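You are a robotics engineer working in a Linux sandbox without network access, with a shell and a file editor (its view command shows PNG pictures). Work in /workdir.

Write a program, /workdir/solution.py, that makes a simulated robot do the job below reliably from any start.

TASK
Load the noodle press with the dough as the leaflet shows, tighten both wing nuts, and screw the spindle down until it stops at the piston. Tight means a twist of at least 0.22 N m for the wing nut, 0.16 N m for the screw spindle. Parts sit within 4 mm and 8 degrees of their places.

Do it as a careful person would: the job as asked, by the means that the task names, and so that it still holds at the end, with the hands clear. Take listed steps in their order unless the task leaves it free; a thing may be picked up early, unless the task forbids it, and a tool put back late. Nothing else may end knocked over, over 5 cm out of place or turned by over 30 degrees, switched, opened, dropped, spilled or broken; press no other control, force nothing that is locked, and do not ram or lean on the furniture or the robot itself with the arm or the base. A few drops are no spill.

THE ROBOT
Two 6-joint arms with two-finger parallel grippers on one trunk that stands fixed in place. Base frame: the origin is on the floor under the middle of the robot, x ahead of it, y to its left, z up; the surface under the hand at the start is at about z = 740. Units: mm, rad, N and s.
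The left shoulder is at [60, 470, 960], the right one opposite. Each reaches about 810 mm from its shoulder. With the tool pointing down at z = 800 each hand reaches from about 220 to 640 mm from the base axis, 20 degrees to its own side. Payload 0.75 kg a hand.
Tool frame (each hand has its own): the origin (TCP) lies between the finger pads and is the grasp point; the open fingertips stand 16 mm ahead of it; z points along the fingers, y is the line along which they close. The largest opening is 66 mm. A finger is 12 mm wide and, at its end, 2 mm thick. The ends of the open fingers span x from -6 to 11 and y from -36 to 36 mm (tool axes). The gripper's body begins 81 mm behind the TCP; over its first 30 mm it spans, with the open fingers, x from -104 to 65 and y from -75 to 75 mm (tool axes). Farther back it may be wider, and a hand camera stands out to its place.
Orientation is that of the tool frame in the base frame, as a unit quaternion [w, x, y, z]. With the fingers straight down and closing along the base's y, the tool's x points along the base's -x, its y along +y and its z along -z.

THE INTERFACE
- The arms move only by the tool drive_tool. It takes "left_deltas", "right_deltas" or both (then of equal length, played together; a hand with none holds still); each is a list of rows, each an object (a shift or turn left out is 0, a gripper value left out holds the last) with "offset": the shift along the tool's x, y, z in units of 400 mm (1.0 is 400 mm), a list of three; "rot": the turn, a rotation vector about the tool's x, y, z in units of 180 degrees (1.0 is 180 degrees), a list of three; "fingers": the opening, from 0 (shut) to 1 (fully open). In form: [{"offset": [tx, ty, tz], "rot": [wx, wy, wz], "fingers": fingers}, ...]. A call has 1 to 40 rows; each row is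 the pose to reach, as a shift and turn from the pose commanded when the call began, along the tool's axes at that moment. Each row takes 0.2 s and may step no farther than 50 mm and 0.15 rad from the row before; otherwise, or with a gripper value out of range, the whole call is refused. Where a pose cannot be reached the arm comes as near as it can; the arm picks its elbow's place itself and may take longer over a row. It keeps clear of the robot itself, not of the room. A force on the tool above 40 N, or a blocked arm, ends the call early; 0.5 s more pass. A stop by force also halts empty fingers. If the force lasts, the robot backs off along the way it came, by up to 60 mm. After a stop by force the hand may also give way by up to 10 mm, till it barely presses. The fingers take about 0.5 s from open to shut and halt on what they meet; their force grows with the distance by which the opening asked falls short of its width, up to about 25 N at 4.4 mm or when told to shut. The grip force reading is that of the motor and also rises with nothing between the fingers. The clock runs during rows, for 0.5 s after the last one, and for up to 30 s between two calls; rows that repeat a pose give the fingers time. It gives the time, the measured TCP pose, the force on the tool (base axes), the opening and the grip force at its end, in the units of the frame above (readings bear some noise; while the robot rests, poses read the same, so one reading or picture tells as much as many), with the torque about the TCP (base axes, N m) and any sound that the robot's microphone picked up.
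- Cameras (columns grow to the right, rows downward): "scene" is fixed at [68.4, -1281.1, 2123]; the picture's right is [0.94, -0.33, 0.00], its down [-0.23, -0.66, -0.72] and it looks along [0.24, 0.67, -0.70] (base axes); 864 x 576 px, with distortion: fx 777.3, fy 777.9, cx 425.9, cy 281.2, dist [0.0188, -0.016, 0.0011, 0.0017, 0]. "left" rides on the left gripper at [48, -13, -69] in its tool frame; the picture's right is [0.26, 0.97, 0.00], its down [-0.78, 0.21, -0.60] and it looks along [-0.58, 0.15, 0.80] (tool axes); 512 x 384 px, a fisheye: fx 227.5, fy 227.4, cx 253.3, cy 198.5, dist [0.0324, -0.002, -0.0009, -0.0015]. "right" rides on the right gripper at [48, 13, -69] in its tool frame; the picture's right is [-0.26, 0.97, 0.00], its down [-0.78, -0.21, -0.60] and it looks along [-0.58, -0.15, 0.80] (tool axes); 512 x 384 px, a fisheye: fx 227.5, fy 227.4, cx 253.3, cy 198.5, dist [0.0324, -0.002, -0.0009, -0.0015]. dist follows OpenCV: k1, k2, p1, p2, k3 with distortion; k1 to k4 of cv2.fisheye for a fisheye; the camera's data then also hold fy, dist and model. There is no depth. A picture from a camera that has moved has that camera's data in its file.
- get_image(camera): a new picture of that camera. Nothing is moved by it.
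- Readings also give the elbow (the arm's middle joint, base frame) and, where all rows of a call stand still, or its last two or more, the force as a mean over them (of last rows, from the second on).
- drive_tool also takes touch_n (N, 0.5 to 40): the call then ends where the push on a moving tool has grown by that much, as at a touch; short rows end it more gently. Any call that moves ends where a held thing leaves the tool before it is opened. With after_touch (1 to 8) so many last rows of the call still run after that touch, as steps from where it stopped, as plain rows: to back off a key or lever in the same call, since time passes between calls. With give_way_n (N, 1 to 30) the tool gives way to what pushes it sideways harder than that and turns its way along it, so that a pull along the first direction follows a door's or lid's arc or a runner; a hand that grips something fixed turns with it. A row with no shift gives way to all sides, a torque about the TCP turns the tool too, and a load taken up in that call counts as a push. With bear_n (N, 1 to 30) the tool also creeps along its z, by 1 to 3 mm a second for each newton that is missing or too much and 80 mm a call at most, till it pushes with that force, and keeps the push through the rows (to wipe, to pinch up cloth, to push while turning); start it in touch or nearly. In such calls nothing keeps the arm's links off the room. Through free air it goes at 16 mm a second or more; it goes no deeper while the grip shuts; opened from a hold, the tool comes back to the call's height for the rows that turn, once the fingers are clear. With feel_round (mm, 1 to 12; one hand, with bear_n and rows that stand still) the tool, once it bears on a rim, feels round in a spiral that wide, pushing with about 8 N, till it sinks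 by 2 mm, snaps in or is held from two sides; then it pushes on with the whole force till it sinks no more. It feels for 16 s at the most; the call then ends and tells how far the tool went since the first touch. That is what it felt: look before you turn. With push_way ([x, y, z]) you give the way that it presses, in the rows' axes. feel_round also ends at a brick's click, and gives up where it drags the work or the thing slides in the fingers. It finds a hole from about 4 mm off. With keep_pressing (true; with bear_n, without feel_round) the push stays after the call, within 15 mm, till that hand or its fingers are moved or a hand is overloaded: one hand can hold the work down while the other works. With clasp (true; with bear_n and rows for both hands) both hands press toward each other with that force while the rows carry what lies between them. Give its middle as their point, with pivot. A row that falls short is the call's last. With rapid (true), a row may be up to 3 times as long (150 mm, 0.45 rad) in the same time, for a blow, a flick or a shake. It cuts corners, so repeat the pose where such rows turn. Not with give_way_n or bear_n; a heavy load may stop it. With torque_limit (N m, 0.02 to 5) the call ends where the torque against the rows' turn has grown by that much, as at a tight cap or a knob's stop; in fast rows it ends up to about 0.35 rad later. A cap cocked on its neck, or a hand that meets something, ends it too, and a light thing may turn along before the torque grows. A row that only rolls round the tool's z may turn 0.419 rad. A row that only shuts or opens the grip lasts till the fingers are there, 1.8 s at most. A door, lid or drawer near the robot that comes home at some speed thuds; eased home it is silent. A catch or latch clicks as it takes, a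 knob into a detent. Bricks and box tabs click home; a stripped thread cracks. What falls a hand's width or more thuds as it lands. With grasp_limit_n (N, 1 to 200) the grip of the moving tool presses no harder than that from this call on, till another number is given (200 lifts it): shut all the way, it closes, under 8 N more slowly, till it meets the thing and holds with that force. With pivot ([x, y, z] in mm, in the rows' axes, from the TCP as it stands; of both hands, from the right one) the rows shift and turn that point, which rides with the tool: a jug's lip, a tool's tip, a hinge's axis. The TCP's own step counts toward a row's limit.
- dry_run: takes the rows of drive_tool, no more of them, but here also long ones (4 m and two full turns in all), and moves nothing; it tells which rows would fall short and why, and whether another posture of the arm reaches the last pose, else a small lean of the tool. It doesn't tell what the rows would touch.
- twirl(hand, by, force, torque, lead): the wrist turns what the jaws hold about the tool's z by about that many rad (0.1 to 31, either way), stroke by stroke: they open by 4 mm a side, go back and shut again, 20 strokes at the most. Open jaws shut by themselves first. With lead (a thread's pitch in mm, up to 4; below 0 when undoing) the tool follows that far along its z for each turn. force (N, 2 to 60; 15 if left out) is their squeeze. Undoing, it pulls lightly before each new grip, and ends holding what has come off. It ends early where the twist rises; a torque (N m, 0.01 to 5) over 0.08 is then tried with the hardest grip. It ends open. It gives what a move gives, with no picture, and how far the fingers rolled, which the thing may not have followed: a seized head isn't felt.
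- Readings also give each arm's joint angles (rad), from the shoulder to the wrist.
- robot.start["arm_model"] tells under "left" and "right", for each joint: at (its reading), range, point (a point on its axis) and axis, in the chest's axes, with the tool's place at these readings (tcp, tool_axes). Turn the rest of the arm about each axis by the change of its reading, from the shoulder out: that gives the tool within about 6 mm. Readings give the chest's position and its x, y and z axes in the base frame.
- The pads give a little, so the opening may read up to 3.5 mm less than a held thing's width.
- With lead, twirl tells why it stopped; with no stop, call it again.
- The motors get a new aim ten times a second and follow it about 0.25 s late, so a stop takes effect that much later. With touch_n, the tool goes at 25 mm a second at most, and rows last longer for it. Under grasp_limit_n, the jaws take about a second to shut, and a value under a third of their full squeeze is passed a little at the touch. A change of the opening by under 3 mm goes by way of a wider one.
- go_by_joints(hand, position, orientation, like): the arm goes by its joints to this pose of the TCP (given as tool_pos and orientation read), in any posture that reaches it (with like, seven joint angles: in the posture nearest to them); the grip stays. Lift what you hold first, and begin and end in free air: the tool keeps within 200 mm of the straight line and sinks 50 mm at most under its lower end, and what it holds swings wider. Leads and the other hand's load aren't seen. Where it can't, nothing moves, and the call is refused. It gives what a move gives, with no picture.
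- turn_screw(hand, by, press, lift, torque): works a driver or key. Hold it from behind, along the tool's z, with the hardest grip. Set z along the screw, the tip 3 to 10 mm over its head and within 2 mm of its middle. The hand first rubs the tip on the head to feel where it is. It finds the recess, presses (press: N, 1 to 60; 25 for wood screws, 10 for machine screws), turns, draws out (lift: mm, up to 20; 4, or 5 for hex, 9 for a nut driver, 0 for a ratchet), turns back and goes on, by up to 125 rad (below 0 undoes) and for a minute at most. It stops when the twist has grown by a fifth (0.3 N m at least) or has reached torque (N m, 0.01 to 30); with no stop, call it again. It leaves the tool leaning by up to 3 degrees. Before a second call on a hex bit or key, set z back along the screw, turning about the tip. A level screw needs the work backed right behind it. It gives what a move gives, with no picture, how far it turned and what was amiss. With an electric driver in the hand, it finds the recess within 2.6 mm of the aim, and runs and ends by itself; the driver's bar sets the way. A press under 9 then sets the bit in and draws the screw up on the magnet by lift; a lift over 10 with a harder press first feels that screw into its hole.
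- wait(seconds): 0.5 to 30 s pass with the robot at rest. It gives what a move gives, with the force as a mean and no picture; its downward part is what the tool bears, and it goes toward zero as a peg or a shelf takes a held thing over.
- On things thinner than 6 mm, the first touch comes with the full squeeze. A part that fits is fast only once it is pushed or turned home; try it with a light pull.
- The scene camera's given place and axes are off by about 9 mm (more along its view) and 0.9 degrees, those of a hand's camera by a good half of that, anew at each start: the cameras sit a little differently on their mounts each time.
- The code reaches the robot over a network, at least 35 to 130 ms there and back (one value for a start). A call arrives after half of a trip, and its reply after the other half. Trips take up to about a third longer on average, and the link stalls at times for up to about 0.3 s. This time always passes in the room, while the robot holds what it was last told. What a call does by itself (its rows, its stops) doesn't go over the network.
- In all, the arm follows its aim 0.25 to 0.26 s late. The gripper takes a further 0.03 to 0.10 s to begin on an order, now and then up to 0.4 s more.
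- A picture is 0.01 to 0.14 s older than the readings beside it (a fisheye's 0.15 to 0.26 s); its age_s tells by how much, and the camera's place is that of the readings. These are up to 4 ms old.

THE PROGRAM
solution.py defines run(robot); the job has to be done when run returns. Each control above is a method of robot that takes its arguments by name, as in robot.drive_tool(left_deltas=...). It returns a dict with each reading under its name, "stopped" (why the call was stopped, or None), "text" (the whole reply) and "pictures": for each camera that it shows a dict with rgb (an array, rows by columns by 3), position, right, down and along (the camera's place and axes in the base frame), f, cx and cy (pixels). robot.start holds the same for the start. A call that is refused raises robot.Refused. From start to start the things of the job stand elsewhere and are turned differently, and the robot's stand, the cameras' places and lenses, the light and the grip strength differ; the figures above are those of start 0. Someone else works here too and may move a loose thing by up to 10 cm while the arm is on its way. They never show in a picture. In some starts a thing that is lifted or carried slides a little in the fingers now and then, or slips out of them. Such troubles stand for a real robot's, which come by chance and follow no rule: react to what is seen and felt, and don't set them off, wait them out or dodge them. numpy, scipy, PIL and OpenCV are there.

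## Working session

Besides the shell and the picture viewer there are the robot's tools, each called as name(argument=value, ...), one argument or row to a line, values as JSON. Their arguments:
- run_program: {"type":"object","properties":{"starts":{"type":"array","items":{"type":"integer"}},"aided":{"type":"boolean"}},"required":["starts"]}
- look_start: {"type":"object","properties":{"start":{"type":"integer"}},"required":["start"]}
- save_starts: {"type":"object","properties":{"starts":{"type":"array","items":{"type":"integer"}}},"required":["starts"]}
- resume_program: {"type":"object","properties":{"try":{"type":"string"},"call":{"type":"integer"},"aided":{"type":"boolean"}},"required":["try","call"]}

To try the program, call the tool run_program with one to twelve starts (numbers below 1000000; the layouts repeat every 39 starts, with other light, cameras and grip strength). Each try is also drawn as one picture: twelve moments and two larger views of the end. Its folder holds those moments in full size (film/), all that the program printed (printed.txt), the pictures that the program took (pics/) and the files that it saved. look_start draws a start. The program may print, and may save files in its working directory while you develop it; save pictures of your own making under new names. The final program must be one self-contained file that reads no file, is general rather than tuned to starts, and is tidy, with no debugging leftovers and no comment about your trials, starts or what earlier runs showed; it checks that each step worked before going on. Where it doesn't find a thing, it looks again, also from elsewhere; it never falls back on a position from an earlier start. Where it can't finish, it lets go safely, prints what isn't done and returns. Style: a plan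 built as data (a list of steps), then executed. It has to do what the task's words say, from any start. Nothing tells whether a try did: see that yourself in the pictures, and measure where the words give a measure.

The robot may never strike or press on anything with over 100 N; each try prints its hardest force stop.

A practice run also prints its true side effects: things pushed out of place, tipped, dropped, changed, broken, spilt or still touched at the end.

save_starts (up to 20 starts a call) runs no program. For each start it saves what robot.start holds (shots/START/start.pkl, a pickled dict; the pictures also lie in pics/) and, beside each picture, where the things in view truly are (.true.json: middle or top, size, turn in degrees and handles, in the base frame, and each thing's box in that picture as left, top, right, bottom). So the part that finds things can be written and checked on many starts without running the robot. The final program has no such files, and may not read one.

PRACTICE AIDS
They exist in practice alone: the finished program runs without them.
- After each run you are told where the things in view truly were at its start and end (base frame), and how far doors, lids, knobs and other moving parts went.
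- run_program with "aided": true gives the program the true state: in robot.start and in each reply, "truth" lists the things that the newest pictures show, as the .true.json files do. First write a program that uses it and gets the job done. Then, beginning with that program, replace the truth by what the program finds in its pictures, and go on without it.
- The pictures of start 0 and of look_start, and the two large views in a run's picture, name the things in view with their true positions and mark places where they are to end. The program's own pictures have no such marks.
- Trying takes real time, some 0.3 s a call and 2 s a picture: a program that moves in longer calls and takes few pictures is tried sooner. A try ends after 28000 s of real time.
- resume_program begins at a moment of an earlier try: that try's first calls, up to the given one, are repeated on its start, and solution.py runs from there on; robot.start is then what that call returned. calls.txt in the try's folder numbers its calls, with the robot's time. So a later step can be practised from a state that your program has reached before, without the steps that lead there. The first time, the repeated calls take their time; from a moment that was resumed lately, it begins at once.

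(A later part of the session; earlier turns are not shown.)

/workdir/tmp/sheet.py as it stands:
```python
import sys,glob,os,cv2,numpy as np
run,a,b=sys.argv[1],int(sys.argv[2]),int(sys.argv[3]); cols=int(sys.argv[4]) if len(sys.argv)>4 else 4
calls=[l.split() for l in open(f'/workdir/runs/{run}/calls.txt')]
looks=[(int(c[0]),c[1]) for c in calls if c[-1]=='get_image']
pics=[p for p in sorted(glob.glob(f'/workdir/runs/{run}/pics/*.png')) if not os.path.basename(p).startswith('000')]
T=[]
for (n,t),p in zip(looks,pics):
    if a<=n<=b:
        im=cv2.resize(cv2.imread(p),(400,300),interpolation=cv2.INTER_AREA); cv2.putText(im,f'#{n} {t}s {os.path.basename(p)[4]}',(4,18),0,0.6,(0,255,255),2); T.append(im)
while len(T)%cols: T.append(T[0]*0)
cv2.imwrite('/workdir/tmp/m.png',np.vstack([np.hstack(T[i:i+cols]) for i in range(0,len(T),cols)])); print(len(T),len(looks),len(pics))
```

run_program(
  starts=[452,453,454,455,456,457],
  aided=true,
)

```text
start 452: the program ran to its end; ended at 1046 s after 500 calls; force stops 0; side effects: none; picture: runs/072_start452/film.png
truly, at the start (base frame, mm): noodle disc middle [513.0, 396.0, 782.0], turned 85.0 degrees; press barrel middle [448.0, 241.0, 775.0], turned -52.0 degrees; rice dough roll middle [312.0, 205.0, 762.0], turned -45.0 degrees; piston middle [308.0, -32.0, 762.0], turned -14.0 degrees; bridge bar middle [564.0, -207.0, 750.0], turned -75.0 degrees; wing nut middle [533.0, -89.0, 752.0], turned 164.0 degrees; wing nut middle [274.0, -192.0, 752.0], turned 67.0 degrees; screw spindle middle [508.0, 336.0, 786.0], turned -5.0 degrees; press stand middle [494.0, 70.0, 844.0], turned -90.0 degrees; steel saucer middle [370.0, 390.0, 745.0], turned 90.0 degrees; parts block middle [511.0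, 366.0, 760.0], turned -95.0 degrees
truly, at the end (base frame, mm): press barrel middle [348.0, -49.0, 862.0], turned -54.0 degrees; piston middle [348.0, -48.0, 894.0], turned -81.0 degrees; bridge bar middle [347.0, -49.0, 931.0], turned -77.0 degrees; wing nut middle [361.0, -105.0, 947.0], turned 49.0 degrees; wing nut middle [334.0, 8.0, 947.0], turned -29.0 degrees; screw spindle middle [346.0, -57.0, 974.0], turned 10.0 degrees; press stand middle [371.0, -43.0, 844.0], turned -77.0 degrees
drop nut 1 5 25 [ 298.1 -242.5  769.1]
While trying to slide the press within reach for screwing: dropped on purpose.
  #117
drop bar 4 13 [ 482.6 -126.   893.2]
While trying to lay the bridge bar on the posts: dropped on purpose.
  #164
drop spindle 2 17 [515.5 240.2 810.7]
While trying to set the spindle into the bar: dropped on purpose.
  #456
0@0 1@4 2@33 3@51 4@70 5@87 6@105 7@152 8@193 9@226 10@326 11@345 12@443 end@500 t1046 cpu275 pics113

start 453: the program ran to its end; ended at 2278 s after 677 calls; force stops 0; side effects: press bridge was dropped, not set down; press spindle was dropped, not set down; press die was dropped, not set down; picture: runs/072_start453/film.png
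truly, at the start (base frame, mm): noodle disc middle [539.0, 322.0, 782.0], turned 115.0 degrees; press barrel middle [318.0, 76.0, 775.0], turned 102.0 degrees; rice dough roll middle [504.0, 460.0, 762.0], turned -137.0 degrees; piston middle [298.0, -62.0, 762.0], turned 62.0 degrees; bridge bar middle [353.0, -267.0, 750.0], turned 124.0 degrees; wing nut middle [443.0, -254.0, 752.0], turned 70.0 degrees; wing nut middle [532.0, -323.0, 752.0], turned 129.0 degrees; screw spindle middle [564.0, 267.0, 786.0], turned 25.0 degrees; press stand middle [494.0, 70.0, 844.0], turned -90.0 degrees; steel saucer middle [370.0, 390.0, 745.0], turned 90.0 degrees; parts block middle [551.0, 294.0, 760.0], turned -65.0 degrees; leaflet middle [734.0, -160.0, 873.0], turned -86.0 degrees
truly, at the end (base frame, mm): press barrel middle [468.0, 69.0, 862.0], turned 119.0 degrees; piston middle [468.0, 69.0, 894.0], turned 147.0 degrees; bridge bar middle [466.0, 70.0, 931.0], turned 91.0 degrees; wing nut middle [467.0, 127.0, 947.0], turned 34.0 degrees; wing nut middle [469.0, 11.0, 947.0], turned -143.0 degrees; screw spindle middle [604.0, -93.0, 748.0], turned -141.0 degrees; steel saucer middle [370.0, 390.0, 745.0], turned 90.0 degrees; parts block middle [551.0, 295.0, 760.0], turned -66.0 degrees; press stand middle [492.0, 70.0, 844.0], turned -89.0 degrees
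While trying to lay the disc in the ring: stopped in row 7 (left hand): the held thing left the tool; the commanded pose is now the measured one.
  #44
While trying to stand the barrel on the disc: the barrel is not where it was.
  #75
drop bar 7 13 [ 342.8 -169.5  961.8]
While trying to lay the bridge bar on the posts: dropped on purpose.
  #167
drop nut 1 11 13 [385.3 -29.6 975.5]
While trying to set the first wing nut on its stud: dropped on purpose.
  #211
While trying to set the first wing nut on its stud: the nut 1 is not where it was.
  #270
While trying to set the first wing nut on its stud: the nut 1 is not to be made out in the fingers.
  #327
While trying to set the first wing nut on its stud: the nut 1 is not to be made out in the fingers.
  #357
drop spindle 13 15 [383.1 -87.8 968.4]
While trying to set the spindle into the bar: dropped on purpose.
  #593
While trying to set the spindle into the bar: the spindle lies where no hand can take hold of it.
  #609
While trying to set the spindle into the bar: the spindle lies where no hand can take hold of it.
  #616
While trying to set the spindle into the bar: the spindle lies where no hand can take hold of it.
  #623
While trying to set the spindle into the bar: the spindle lies where no hand can take hold of it.
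  #630
While trying to set the spindle into the bar: the spindle lies where no hand can take hold of it.
  #637
While trying to set the spindle into the bar: the spindle lies where no hand can take hold of it.
  #644
While trying to set the spindle into the bar: the spindle lies where no hand can take hold of it.
  #651
While trying to set the spindle into the bar: the spindle lies where no hand can take hold of it.
FAILED set the spindle into the bar
0@0 1@4 2@33 3@72 4@99 5@116 6@135 7@152 8@198 9@389 10@475 11@494 12@581 end@677 t2278 cpu2209 pics192

start 454: the program ran to its end; ended at 1101 s after 474 calls; force stops 0; side effects: none; picture: runs/072_start454/film.png
truly, at the start (base frame, mm): noodle disc middle [543.0, 225.0, 782.0], turned 86.0 degrees; press barrel middle [691.0, 114.0, 775.0], turned -109.0 degrees; rice dough roll middle [654.0, 334.0, 762.0], turned 71.0 degrees; piston middle [482.0, -188.0, 762.0], turned 0.0 degrees; bridge bar middle [566.0, -222.0, 750.0], turned 94.0 degrees; wing nut middle [445.0, -290.0, 752.0], turned 38.0 degrees; wing nut middle [333.0, -355.0, 752.0], turned -95.0 degrees; screw spindle middle [539.0, 165.0, 786.0], turned -4.0 degrees; press stand middle [544.0, -30.0, 844.0], turned -90.0 degrees
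truly, at the end (base frame, mm): press barrel middle [416.0, -131.0, 862.0], turned -65.0 degrees; piston middle [415.0, -131.0, 894.0], turned 40.0 degrees; bridge bar middle [416.0, -132.0, 931.0], turned 90.0 degrees; wing nut middle [416.0, -189.0, 947.0], turned 35.0 degrees; wing nut middle [417.0, -73.0, 947.0], turned -170.0 degrees; screw spindle middle [717.0, -378.0, 774.0], turned 62.0 degrees; press stand middle [441.0, -131.0, 844.0], turned -90.0 degrees; steel saucer middle [420.0, 290.0, 745.0], turned 90.0 degrees; parts block middle [541.0, 195.0, 760.0], turned -94.0 degrees
drop bar 2 12 [ 536.7 -188.8  861.2]
While trying to lay the bridge bar on the posts: dropped on purpose.
  #139
drop nut 1 8 15 [ 371.5 -189.4  964.1]
While trying to set the first wing nut on its stud: dropped on purpose.
  #177
drop spindle 29 48 [566.1  -7.8 954.9]
While trying to set the spindle into the bar: dropped on purpose.
  #405
While trying to set the spindle into the bar: the spindle is not to be seen.
  #442
GONE spindle

0@0 1@4 2@33 3@50 4@70 5@88 6@109 7@127 8@166 9@214 10@284 11@303 12@389 end@474 t1101 cpu443 pics126

start 455: the program ran to its end; ended at 1107 s after 402 calls; force stops 0; side effects: none; picture: runs/072_start455/film.png
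truly, at the start (base frame, mm): noodle disc middle [526.0, 434.0, 782.0], turned 68.0 degrees; press barrel middle [338.0, 124.0, 775.0], turned -49.0 degrees; rice dough roll middle [651.0, 265.0, 762.0], turned 178.0 degrees; piston middle [287.0, -162.0, 762.0], turned -142.0 degrees; bridge bar middle [567.0, -193.0, 750.0], turned 99.0 degrees; wing nut middle [461.0, -72.0, 752.0], turned 71.0 degrees; wing nut middle [500.0, -311.0, 752.0], turned -108.0 degrees; screw spindle middle [504.0, 378.0, 786.0], turned -22.0 degrees; press stand middle [494.0, 120.0, 844.0], turned -90.0 degrees
truly, at the end (base frame, mm): press barrel middle [368.0, -79.0, 862.0], turned -54.0 degrees; piston middle [368.0, -79.0, 894.0], turned 18.0 degrees; bridge bar middle [368.0, -79.0, 931.0], turned 89.0 degrees; wing nut middle [371.0, -399.0, 752.0], turned 92.0 degrees; wing nut middle [379.0, 181.0, 748.0], turned 41.0 degrees; screw spindle middle [504.0, 378.0, 786.0], turned -22.0 degrees; press stand middle [393.0, -79.0, 844.0], turned -91.0 degrees; steel saucer middle [370.0, 440.0, 745.0], turned 90.0 degrees; parts block middle [515.0, 406.0, 760.0], turned -112.0 degrees
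While trying to put the dough into the barrel: stopped in row 5 (left hand): the held thing left the tool; the commanded pose is now the measured one.
  #75
While trying to set the piston on the dough: the piston is not where it was.
  #107
drop bar 1 12 [ 545.3 -170.7  829. ]
While trying to lay the bridge bar on the posts: dropped on purpose.
  #182
While trying to lay the bridge bar on the posts: stopped in row 1 (right hand): the held thing left the tool; the commanded pose is now the measured one.
  #202
drop nut 1 11 14 [375.8 -25.9 973.9]
While trying to set the first wing nut on its stud: dropped on purpose.
  #241
While trying to set the first wing nut on its stud: the nut 1 is not to be made out in the fingers.
  #279
While trying to set the first wing nut on its stud: the nut 1 is not where it was.
  #286
While trying to set the first wing nut on its stud: the nut 1 is not where it was.
  #336
While trying to set the first wing nut on its stud: the nut 1 is not to be seen.
  #370
GONE nut 1

0@0 1@4 2@33 3@49 4@67 5@104 6@135 7@169 8@230 end@402 t1107 cpu778 pics148

start 456: the program ran to its end; ended at 1098 s after 387 calls; force stops 1, the hardest at 40 N; side effects: press stand tipped; press barrel on the floor; press dough on the floor; press piston on the floor; press nut on the floor; press stand is still touched; picture: runs/072_start456/film.png
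truly, at the start (base frame, mm): noodle disc middle [605.0, 245.0, 782.0], turned 60.0 degrees; press barrel middle [426.0, 99.0, 775.0], turned -38.0 degrees; rice dough roll middle [381.0, -83.0, 762.0], turned -74.0 degrees; piston middle [385.0, -173.0, 762.0], turned 121.0 degrees; bridge bar middle [552.0, -508.0, 750.0], turned 152.0 degrees; wing nut middle [371.0, -293.0, 752.0], turned 33.0 degrees; wing nut middle [452.0, -322.0, 752.0], turned 42.0 degrees; screw spindle middle [575.0, 193.0, 786.0], turned -30.0 degrees; press stand middle [544.0, -80.0, 844.0], turned -90.0 degrees; steel saucer middle [420.0, 240.0, 745.0], turned 90.0 degrees
truly, at the end (base frame, mm): noodle disc middle [286.0, 28.0, 781.0], turned 97.0 degrees; rice dough roll middle [-9.0, 507.0, 22.0], turned -156.0 degrees; piston middle [371.0, 276.0, 16.0], turned -83.0 degrees; bridge bar middle [210.0, 21.0, 872.0], turned -141.0 degrees; wing nut middle [452.0, -322.0, 752.0], turned 42.0 degrees; screw spindle middle [575.0, 193.0, 786.0], turned -30.0 degrees; leaflet middle [794.0, -307.0, 873.0], turned -97.0 degrees; steel saucer middle [420.0, 240.0, 745.0], turned 90.0 degrees; parts block middle [590.0, 219.0, 760.0], turned -120.0 degrees; press stand middle [286.0, 7.0, 804.0], turned -136.0 degrees
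drop bar 12 18 [ 456.9 -174.3  956.7]
While trying to lay the bridge bar on the posts: dropped on purpose.
  #170
drop nut 1 16 24 [ 364.6 -164.   984.4]
While trying to set the first wing nut on its stud: dropped on purpose.
  #210
While trying to set the first wing nut on its stud: the nut 1 is not to be made out in the fingers.
  #286
While trying to set the first wing nut on its stud: stopped in row 3 (left hand): the force on the tool passed its limit at 40 N (the readings are from after the stop); the commanded pose is now the measured one.
  #288
While trying to set the first wing nut on its stud: stopped in row 26 (left hand): the arm was blocked; the commanded pose is now the measured one.
  #291
While trying to set the first wing nut on its stud: stopped in row 7 (left hand): the arm was blocked; the commanded pose is now the measured one.
  #294
While trying to set the first wing nut on its stud: the nut 1 is not to be seen.
  #342
GONE nut 1

0@0 1@4 2@33 3@75 4@94 5@115 6@138 7@157 8@199 end@387 t1098 cpu1068 pics132

start 457: the program ran to its end; ended at 1320 s after 600 calls; force stops 0; side effects: press spindle is still touched; picture: runs/072_start457/film.png
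truly, at the start (base frame, mm): noodle disc middle [498.0, 335.0, 782.0], turned 96.0 degrees; press barrel middle [304.0, 30.0, 775.0], turned 40.0 degrees; rice dough roll middle [627.0, 162.0, 762.0], turned 159.0 degrees; piston middle [284.0, -67.0, 762.0], turned 7.0 degrees; bridge bar middle [525.0, -264.0, 750.0], turned -9.0 degrees; wing nut middle [277.0, -181.0, 752.0], turned -16.0 degrees; wing nut middle [393.0, -423.0, 752.0], turned 172.0 degrees; screw spindle middle [504.0, 275.0, 786.0], turned 6.0 degrees; press stand middle [494.0, 20.0, 844.0], turned -90.0 degrees; steel saucer middle [370.0, 340.0, 745.0], turned 90.0 degrees
truly, at the end (base frame, mm): press barrel middle [370.0, -81.0, 862.0], turned 59.0 degrees; piston middle [370.0, -80.0, 894.0], turned 151.0 degrees; bridge bar middle [370.0, -81.0, 931.0], turned 89.0 degrees; wing nut middle [368.0, -139.0, 947.0], turned 36.0 degrees; wing nut middle [370.0, -23.0, 947.0], turned 64.0 degrees; screw spindle middle [370.0, -81.0, 974.0], turned 20.0 degrees; press stand middle [393.0, -81.0, 844.0], turned -91.0 degrees
While trying to lay the disc in the ring: the disc is not where it was.
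  #38
While trying to lay the disc in the ring: the disc is not where it was.
  #49
While trying to lay the disc in the ring: the disc is not where it was.
  #60
While trying to lay the disc in the ring: the disc is not where it was.
  #71
While trying to lay the disc in the ring: the disc is not where it was.
  #80
While trying to lay the disc in the ring: the disc is not where it was.
  #91
While trying to lay the disc in the ring: the disc is not where it was.
  #100
While trying to set the piston on the dough: the piston is held so that it cannot be fitted.
  #171
While trying to set the piston on the dough: the piston is held so that it cannot be fitted.
  #172
drop bar 7 18 [ 513.9 -159.2  869.7]
While trying to lay the bridge bar on the posts: dropped on purpose.
  #228
drop nut 1 10 16 [ 428.7 -108.7  952.6]
While trying to set the first wing nut on its stud: dropped on purpose.
  #266
drop spindle 3 16 [527.4 148.6 838.9]
While trying to set the spindle into the bar: dropped on purpose.
  #499
While trying to set the spindle into the bar: the spindle does not go in.
  #567
While trying to set the spindle into the bar: the spindle is not where it was.
  #574
0@0 1@4 2@33 3@125 4@144 5@163 6@197 7@216 8@255 9@297 10@375 11@394 12@486 end@600 t1319 cpu326 pics158
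```

```bash
cd /workdir; cp final_c.py solution.py; sed -n '/find leaflet/,/STEP 3/p' runs/072_start457/trace.txt | cut -c1-170 | head -70; echo; sed -n '/DROP nut 1/,$p' runs/072_start456/trace.txt | cut -c1-190 | head -70
```

```text
#33 t53  find leaflet 0.8677657727211697
#33 t53   sight nut 1 p14 0.75 [ 393.2 -426.7] 171.9 d [-0.7 -2.5] TRUE [393.0, -423.0] z0.0 yaw172.0 tilt0
#33 t53   sight nut 1 p14 0.87 [ 393.5 -426.1] 171.8 d [0.3 0.5] TRUE [393.0, -423.0] z0.0 yaw172.0 tilt0
#33 t53   sight nut 1 p14 0.81 [ 393.4 -425.8] 171.9 d [-0.2  0.4] TRUE [393.0, -423.0] z0.0 yaw172.0 tilt0
#33 t53  find nut 1 0.8060410826258657
#33 t53   sight nut 2 p14 0.85 [ 279.1 -181.6] -15.6 d [ 0. -0.] TRUE [277.0, -181.0] z0.0 yaw-16.0 tilt0
#33 t53   sight nut 2 p14 0.83 [ 278.7 -182.7] -15.6 d [-0.4 -1.2] TRUE [277.0, -181.0] z0.0 yaw-16.0 tilt0
#33 t53   sight nut 2 p14 0.82 [ 278.7 -182.7] -15.5 d [-0. -0.] TRUE [277.0, -181.0] z0.0 yaw-16.0 tilt0
#33 t53  find nut 2 0.8324575526874666
#33 t53 STEP 2 lay the disc in the ring
#33 t53  plan disc left merit 3.5 lean -49 side 0 yaw -180
#36 t91   sight disc p15 0.43 [504.  331.3] 45.0 d [1.2 0.6] TRUE [498.0, 335.0] z40.0 yaw96.0 tilt0
#37 t94   alight hop30 [ 1.1 -0.3  1.3  0.1 -0.3 -0.1] F [-5.2, -0.3, 2.2]
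#38 t94   sight disc p16 0.33 [504.  331.3] 45.0 d [0. 0.] TRUE [498.0, 335.0] z40.0 yaw96.0 tilt0
#38 t94   sight disc p16 0.33 [504.  331.3] 45.0 d [0. 0.] TRUE [498.0, 335.0] z40.0 yaw96.0 tilt0
#38 t94 RECOVER the disc is not where it was
#45 t109   sight disc p19 0.96 [503.9 332.6] -0.0 d [-4.1  0.6] TRUE [498.0, 335.0] z40.0 yaw96.0 tilt0
#45 t109   sight disc p19 0.81 [503.9 332.1] 0.0 d [ 0.  -0.5] TRUE [498.0, 335.0] z40.0 yaw96.0 tilt0
#45 t109   sight disc p19 0.95 [504.2 331.4] 0.0 d [ 0.3 -0.7] TRUE [498.0, 335.0] z40.0 yaw96.0 tilt0
#45 t109  find disc 0.9285979352317137
#45 t109  plan disc left merit 3.5 lean -49 side 0 yaw -180
#47 t117   sight disc p20 0.42 [504.1 332. ] 45.0 d [-0.2  0.5] TRUE [498.0, 335.0] z40.0 yaw96.0 tilt0
#48 t120   alight hop30 [ 0.5 -0.9  0.4  0.  -0.2  0.1] F [-8.7, 0.6, 3.1]
#49 t120   sight disc p21 0.36 [504.1 332. ] 45.0 d [0. 0.] TRUE [498.0, 335.0] z40.0 yaw96.0 tilt0
#49 t120   sight disc p21 0.36 [504.1 332. ] 45.0 d [0. 0.] TRUE [498.0, 335.0] z40.0 yaw96.0 tilt0
#49 t120 RECOVER the disc is not where it was
#56 t135   sight disc p24 0.96 [504.2 331.8] 0.0 d [-3.8 -0.2] TRUE [498.0, 335.0] z40.0 yaw96.0 tilt0
#56 t135   sight disc p24 0.87 [504.3 331.7] 0.0 d [ 0.1 -0.1] TRUE [498.0, 335.0] z40.0 yaw96.0 tilt0
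#56 t135   sight disc p24 0.95 [504.4 331.5] 0.0 d [ 0.1 -0.3] TRUE [498.0, 335.0] z40.0 yaw96.0 tilt0
#56 t135  find disc 0.9279471650992231
#56 t135  plan disc left merit 3.5 lean -49 side 0 yaw -180
#58 t143   sight disc p25 0.46 [504.2 331.7] 45.0 d [-0.3  0.2] TRUE [498.0, 335.0] z40.0 yaw96.0 tilt0
#59 t146   alight hop30 [ 0.6 -0.6 -0.3  0.   0.1 -0.1] F [-8.6, 0.0, 2.2]
#60 t146   sight disc p26 0.34 [504.2 331.7] 45.0 d [0. 0.] TRUE [498.0, 335.0] z40.0 yaw96.0 tilt0
#60 t146   sight disc p26 0.34 [504.2 331.7] 45.0 d [0. 0.] TRUE [498.0, 335.0] z40.0 yaw96.0 tilt0
#60 t146 RECOVER the disc is not where it was
#67 t162   sight disc p29 0.96 [504.9 331.3] -0.0 d [-3.1 -0.7] TRUE [498.0, 335.0] z40.0 yaw96.0 tilt0
#67 t162   sight disc p29 0.95 [505.  331.2] 0.0 d [ 0.1 -0.1] TRUE [498.0, 335.0] z40.0 yaw96.0 tilt0
#67 t162   sight disc p29 0.86 [505.  331.2] 0.0 d [-0.  0.] TRUE [498.0, 335.0] z40.0 yaw96.0 tilt0
#67 t162  find disc 0.9244438776428258
#67 t162  plan disc left merit 3.5 lean -49 side 0 yaw -180
#69 t169   sight disc p30 0.42 [504.3 331.9] 45.0 d [-0.7  0.7] TRUE [498.0, 335.0] z40.0 yaw96.0 tilt0
#70 t172   alight hop30 [ 0.5 -0.4  0.5 -0.  -0.1 -0. ] F [-6.9, 0.5, 2.3]
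#71 t172   sight disc p31 0.33 [504.3 331.9] 45.0 d [0. 0.] TRUE [498.0, 335.0] z40.0 yaw96.0 tilt0
#71 t172   sight disc p31 0.33 [504.3 331.9] 45.0 d [0. 0.] TRUE [498.0, 335.0] z40.0 yaw96.0 tilt0
#71 t172 RECOVER the disc is not where it was
#78 t188   sight disc p34 0.96 [504.5 331.5] 0.0 d [-3.5 -0.5] TRUE [498.0, 335.0] z40.0 yaw96.0 tilt0
#78 t188   sight disc p34 0.95 [504.5 331.1] 0.0 d [ 0.  -0.3] TRUE [498.0, 335.0] z40.0 yaw96.0 tilt0
#78 t188   sight disc p34 0.88 [504.6 331.3] 0.0 d [0.1 0.1] TRUE [498.0, 335.0] z40.0 yaw96.0 tilt0
#78 t188  find disc 0.9419685825984409
#78 t188  plan disc left merit 3.5 lean -49 side 0 yaw -180
#80 t195   sight disc p35 0.14 [504.6 331.3] 45.0 d [0. 0.] TRUE [498.0, 335.0] z40.0 yaw96.0 tilt0
#80 t195   sight disc p35 0.18 [504.6 331.3] 45.0 d [0. 0.] TRUE [498.0, 335.0] z40.0 yaw96.0 tilt0
#80 t195 RECOVER the disc is not where it was
#87 t211   sight disc p38 0.96 [504.4 331.7] 0.0 d [-3.6 -0.3] TRUE [498.0, 335.0] z40.0 yaw96.0 tilt0
#87 t211   sight disc p38 0.95 [504.6 331.4] 0.0 d [ 0.2 -0.3] TRUE [498.0, 335.0] z40.0 yaw96.0 tilt0
#87 t211   sight disc p38 0.89 [504.6 331.4] 0.0 d [ 0. -0.] TRUE [498.0, 335.0] z40.0 yaw96.0 tilt0
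#87 t211  find disc 0.9459993942688515
#87 t211  plan disc left merit 3.5 lean -49 side 0 yaw -180
#89 t218   sight disc p39 0.67 [504.3 331.5] 45.0 d [-0.4  0.1] TRUE [498.0, 335.0] z40.0 yaw96.0 tilt0
#90 t221   alight hop30 [ 0.1 -0.2  0.5 -0.1 -0.  -0.2] F [-8.2, 0.4, 2.7]
#91 t221   sight disc p40 0.38 [504.3 331.5] 45.0 d [0. 0.] TRUE [498.0, 335.0] z40.0 yaw96.0 tilt0
#91 t221   sight disc p40 0.38 [504.3 331.5] 45.0 d [0. 0.] TRUE [498.0, 335.0] z40.0 yaw96.0 tilt0
#91 t221 RECOVER the disc is not where it was
#98 t237   sight disc p43 0.96 [505.4 331.2] 0.0 d [-2.6 -0.8] TRUE [498.0, 335.0] z40.0 yaw96.0 tilt0
#98 t237   sight disc p43 0.95 [505.3 331. ] 0.0 d [-0.  -0.2] TRUE [498.0, 335.0] z40.0 yaw96.0 tilt0
#98 t237   sight disc p43 0.88 [505.3 331.1] 0.0 d [-0.   0.1] TRUE [498.0, 335.0] z40.0 yaw96.0 tilt0
#98 t237  find disc 0.9306764632805574
#98 t237  plan disc left merit 3.5 lean -49 side 0 yaw -180
#100 t244   sight disc p44 0.13 [505.3 331.1] 45.0 d [0. 0.] TRUE [498.0, 335.0] z40.0 yaw96.0 tilt0

#209 t428 DROP nut 1 16 24 [ 364.6 -164.   984.4]
#210 t430 TEXT heard: thud, thud
#210 t430   grip [(0.2, 24.8)] F [[-2.9, -3.4, -1.2]]
#210 t430 RECOVER dropped on purpose
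#219 t448   sight nut 1 p69 0.39 [383.5 -31.7] 51.7 d [0. 0.] TRUE [452.0, -322.0] z0.0 yaw42.0 tilt0
#219 t448   sight nut 1 p69 0.49 [376.8 -28.7] 48.7 d [-6.7  3. ] TRUE [452.0, -322.0] z0.0 yaw42.0 tilt0
#219 t448   sight nut 1 p69 0.42 [376.3 -28.3] 48.5 d [-0.5  0.4] TRUE [452.0, -322.0] z0.0 yaw42.0 tilt0
#219 t448  find nut 1 0.4385953899266212
#221 t484  find nut 1 0.0
#248 t558   sight nut 1 p82 0.46 [ 466.6 -131.8] 171.7 d [-0.2  0.1] TRUE [452.0, -322.0] z0.0 yaw42.0 tilt0
#248 t558   sight nut 1 p82 0.39 [ 466.6 -131.8] 171.7 d [0. 0.] TRUE [452.0, -322.0] z0.0 yaw42.0 tilt0
#248 t558   sight nut 1 p82 0.51 [ 466.8 -131.9] 171.7 d [ 0.2 -0.1] TRUE [452.0, -322.0] z0.0 yaw42.0 tilt0
#248 t558  find nut 1 0.4850890724727487
#250 t593   sight nut 1 p83 0.18 [398.1 -63.5] 97.1 d [0. 0.] TRUE [452.0, -322.0] z0.0 yaw42.0 tilt0
#250 t593   sight nut 1 p83 0.97 [399.2 -64.1] 97.0 d [ 1.1 -0.6] TRUE [452.0, -322.0] z0.0 yaw42.0 tilt0
#250 t593   sight nut 1 p83 0.96 [399.8 -64.3] 96.9 d [ 0.6 -0.3] TRUE [452.0, -322.0] z0.0 yaw42.0 tilt0
#250 t593  find nut 1 0.5274601205436209
#255 t633   sight stand p84 0.84 [ 401.8 -118.4] -13.2 d [ 1.1 -1.4] 
#258 t642   sight stand p85 0.79 [ 402.  -117.9] -13.4 d [0.2 0.5] 
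#260 t647   grip [(13.7, 33.2), (13.5, 33.3)] F [[-4.6, 6.1, 1.3], [-4.7, -3.5, 2.6]]
#266 t654   sight stand p86 0.82 [ 421. -135.] -13.6 d [1.7 1.2] 
#267 t654   sight stand p87 0.78 [ 420.2 -136.3] -13.9 d [-0.8 -1.3] 
#267 t654  plan nut 1 left merit -9.3 lean -57 side 7 yaw 0
#271 t670   sight nut 1 p88 0.27 [399.8 -64.3] 96.9 d [0. 0.] TRUE [452.0, -322.0] z0.0 yaw42.0 tilt0
#271 t670   sight nut 1 p88 0.47 [ 434. -105.] 95.6 d [ 34.2 -40.6] TRUE [452.0, -322.0] z0.0 yaw42.0 tilt0
#272 t676   alight hop30 [ 3.1 -3.7 24.4 -1.2 -1.   0.2] F [-9.9, 14.4, 19.6]
#274 t678   alight hop10 [ 6.3  3.2  3.  -0.1 -0.3  0.5] F [-1.8, 4.2, 3.3]
#275 t680   alight hop10 [ 6.9  3.   1.1 -0.2 -0.4  0.4] F [3.0, -2.2, 2.9]
#276 t682   alight hop10 [ 6.7  3.4  1.5 -0.2 -0.3  0.4] F [2.8, -1.5, 2.6]
#277 t684   alight hop10 [ 6.2  3.6  1.7  0.1 -0.1  0.5] F [0.8, 2.7, 3.3]
#278 t686   alight hop10 [ 6.1  2.7  0.9 -0.2  0.1  0.6] F [1.8, 1.0, 3.1]
#279 t688   alight hop10 [ 6.   3.   1.4 -0.2 -0.2  0.4] F [1.7, -0.3, 3.0]
#280 t690   alight hop10 [ 5.5  3.1  1.5 -0.3 -0.2  0.5] F [2.1, 2.9, 3.2]
#281 t692   alight hop10 [ 6.1  3.9 -1.4  0.2 -0.1  0.5] F [1.5, 4.6, 3.4]
#282 t694   alight hop10 [ 5.   2.7  1.9 -0.1 -0.   0.5] F [-0.8, 2.3, 3.8]
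#283 t696   alight hop10 [ 5.1  4.6 -0.6  0.3 -0.2  0.5] F [-0.2, 4.9, 4.0]
#284 t697   grip [(18.7, 33.0)] F [[0.6, 2.8, 4.1]]
#286 t698   held nut 1 p90 0.0 0.0 0.0 NONE tilt 38.4 TRUE [452.0, -322.0] z0.0 yaw42.0 tilt0
#286 t698 RECOVER the nut 1 is not to be made out in the fingers
#288 t702 STOPPED stopped in row 3 (left hand): the force on the tool passed its limit at 40 N (the readings are from after the stop); the commanded pose is now the measured one
#288 t702 RECOVER stopped in row 3 (left hand): the force on the tool passed its limit at 40 N (the readings are from after the stop); the commanded pose is now the measured one
#291 t711 STOPPED stopped in row 26 (left hand): the arm was blocked; the commanded pose is now the measured one
#291 t711 RECOVER stopped in row 26 (left hand): the arm was blocked; the commanded pose is now the measured one
#294 t716 STOPPED stopped in row 7 (left hand): the arm was blocked; the commanded pose is now the measured one
#294 t716 RECOVER stopped in row 7 (left hand): the arm was blocked; the commanded pose is now the measured one
#295 t717 TEXT heard: thud, thud, thud, thud
#304 t733   sight nut 1 p93 0.52 [379.5 125.5] -59.6 d [-0.1 -0. ] TRUE [452.0, -322.0] z0.0 yaw42.0 tilt0
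#304 t733   sight nut 1 p93 0.46 [378.6 125.9] -60.0 d [-0.9  0.4] TRUE [452.0, -322.0] z0.0 yaw42.0 tilt0
#304 t733   sight nut 1 p93 0.57 [378.8 125.7] -59.9 d [ 0.2 -0.2] TRUE [452.0, -322.0] z0.0 yaw42.0 tilt0
#304 t733  find nut 1 0.47576755632186946
#310 t776   sight nut 1 p96 0.26 [380.5 124.1] -69.5 d [0. 0.] TRUE [452.0, -322.0] z0.0 yaw42.0 tilt0
#310 t776   sight nut 1 p96 0.38 [380.5 124.1] -69.5 d [0. 0.] TRUE [452.0, -322.0] z0.0 yaw42.0 tilt0
#310 t776   sight nut 1 p96 0.32 [380.5 124.1] -69.5 d [0. 0.] TRUE [452.0, -322.0] z0.0 yaw42.0 tilt0
#310 t776  find nut 1 0.41866263261898345
#336 t848   sight nut 1 p108 0.38 [ 690.6 -366.7] 29.9 d [0. 0.] TRUE [452.0, -322.0] z0.0 yaw42.0 tilt0
#336 t848   sight nut 1 p108 0.53 [ 691.6 -367.6] 28.1 d [ 1.  -0.9] TRUE [452.0, -322.0] z0.0 yaw42.0 tilt0
#336 t848   sight nut 1 p108 0.39 [ 691.6 -367.6] 28.1 d [0. 0.] TRUE [452.0, -322.0] z0.0 yaw42.0 tilt0
#336 t848  find nut 1 0.43736268807556195
#342 t892  find nut 1 0.0
#342 t892 RECOVER the nut 1 is not to be seen
#350 t940   sight nut 1 p114 0.53 [366.8 135.6] 4.7 d [0.2 0.3] TRUE [231.0, -308.0] z-740.0 yaw27.0 tilt90
#350 t940   sight nut 1 p114 0.55 [366.8 135.4] 4.7 d [ 0.  -0.2] TRUE [231.0, -308.0] z-740.0 yaw27.0 tilt90
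#350 t940   sight nut 1 p114 0.47 [366.5 135.4] 4.6 d [-0.3 -0.1] TRUE [231.0, -308.0] z-740.0 yaw27.0 tilt90
#350 t940  find nut 1 0.5181528889355375
#356 t983  find nut 1 0.0
#381 t1054   sight nut 1 p129 0.35 [ 682.3 -428. ] 24.3 d [0. 0.] TRUE [452.0, -322.0] z0.0 yaw42.0 tilt0
#381 t1054   sight nut 1 p129 0.52 [ 683.  -429.3] 22.6 d [ 0.6 -1.3] TRUE [452.0, -322.0] z0.0 yaw42.0 tilt0
#381 t1054   sight nut 1 p129 0.36 [ 683.  -429.3] 22.6 d [0. 0.] TRUE [452.0, -322.0] z0.0 yaw42.0 tilt0
#381 t1054  find nut 1 0.4172571772189902
#387 t1098  find nut 1 0.0
```

```bash
cd /workdir; python3 tmp/sheet.py 072_start457 34 50 3; cp tmp/m.png tmp/m1.png; python3 tmp/sheet.py 072_start456 268 292 4; python3 -c "
import cv2,numpy as np
a=cv2.imread('/workdir/tmp/m1.png');b=cv2.imread('/workdir/tmp/m.png')
a=np.pad(a,((0,0),(0,b.shape[1]-a.shape[1]),(0,0)));cv2.imwrite('/workdir/tmp/m.png',np.vstack([a,b]))"
```

```text
9 158 158
4 132 132
```

View /workdir/tmp/m.png

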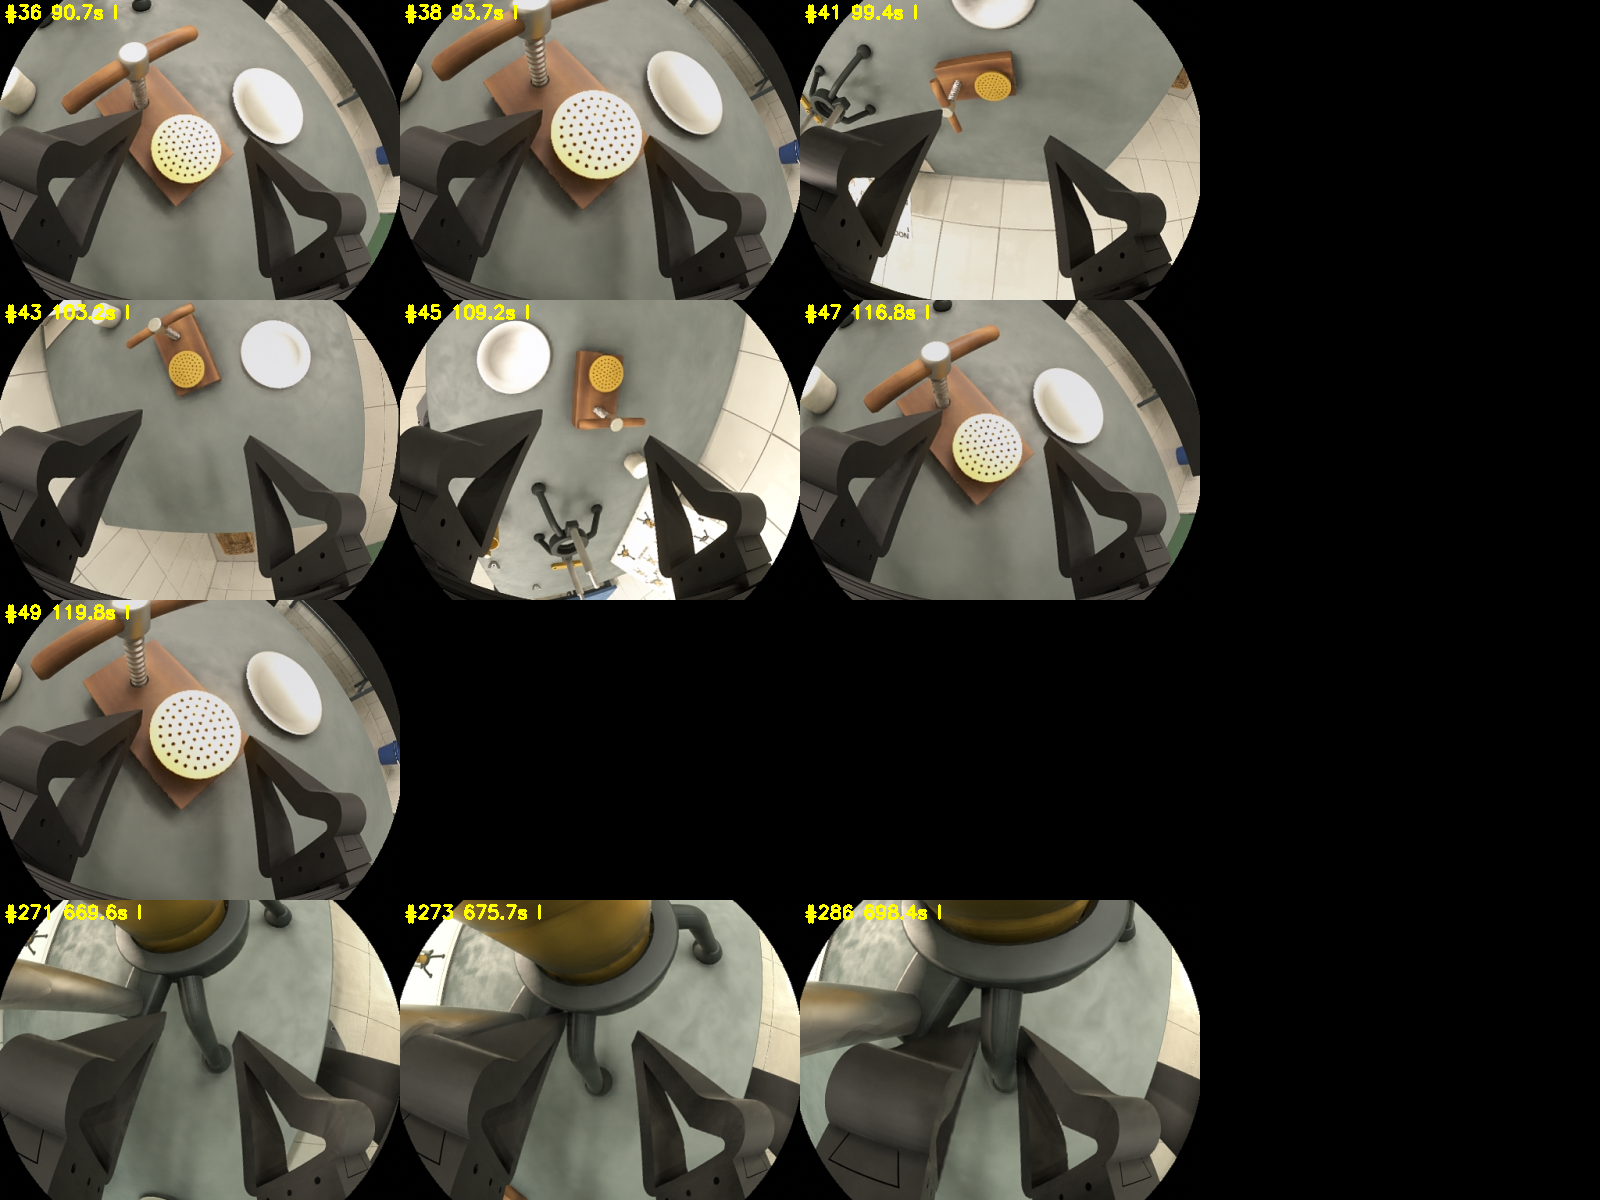

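```bash
cd /workdir; cmp solution.py final_c.py && echo same; wc solution.py; ls; cat mkd.sh
```

```text
same
  2320  14235 115022 solution.py
arm.py
bak
bak2
bak3
bak4
cfg.json
debug.py
dev.py
drop.py
dv.py
est.py
exp.py
final_a.py
final_b.py
final_c.py
find.py
geo.py
job.py
kin.py
lib0.py
mk.sh
mkd.sh
mke.sh
models.py
mont.py
off.py
parts.py
pics
plan.py
poke.py
proto.py
runs
scatter.py
shots
solution.py
start0
tmp
world.py
#!/bin/bash
cd /workdir; ./mk.sh geo.py kin.py est.py parts.py arm.py find.py world.py plan.py job.py "$@" && python3 -c "import ast,sys;ast.parse(open('solution.py').read())"
```

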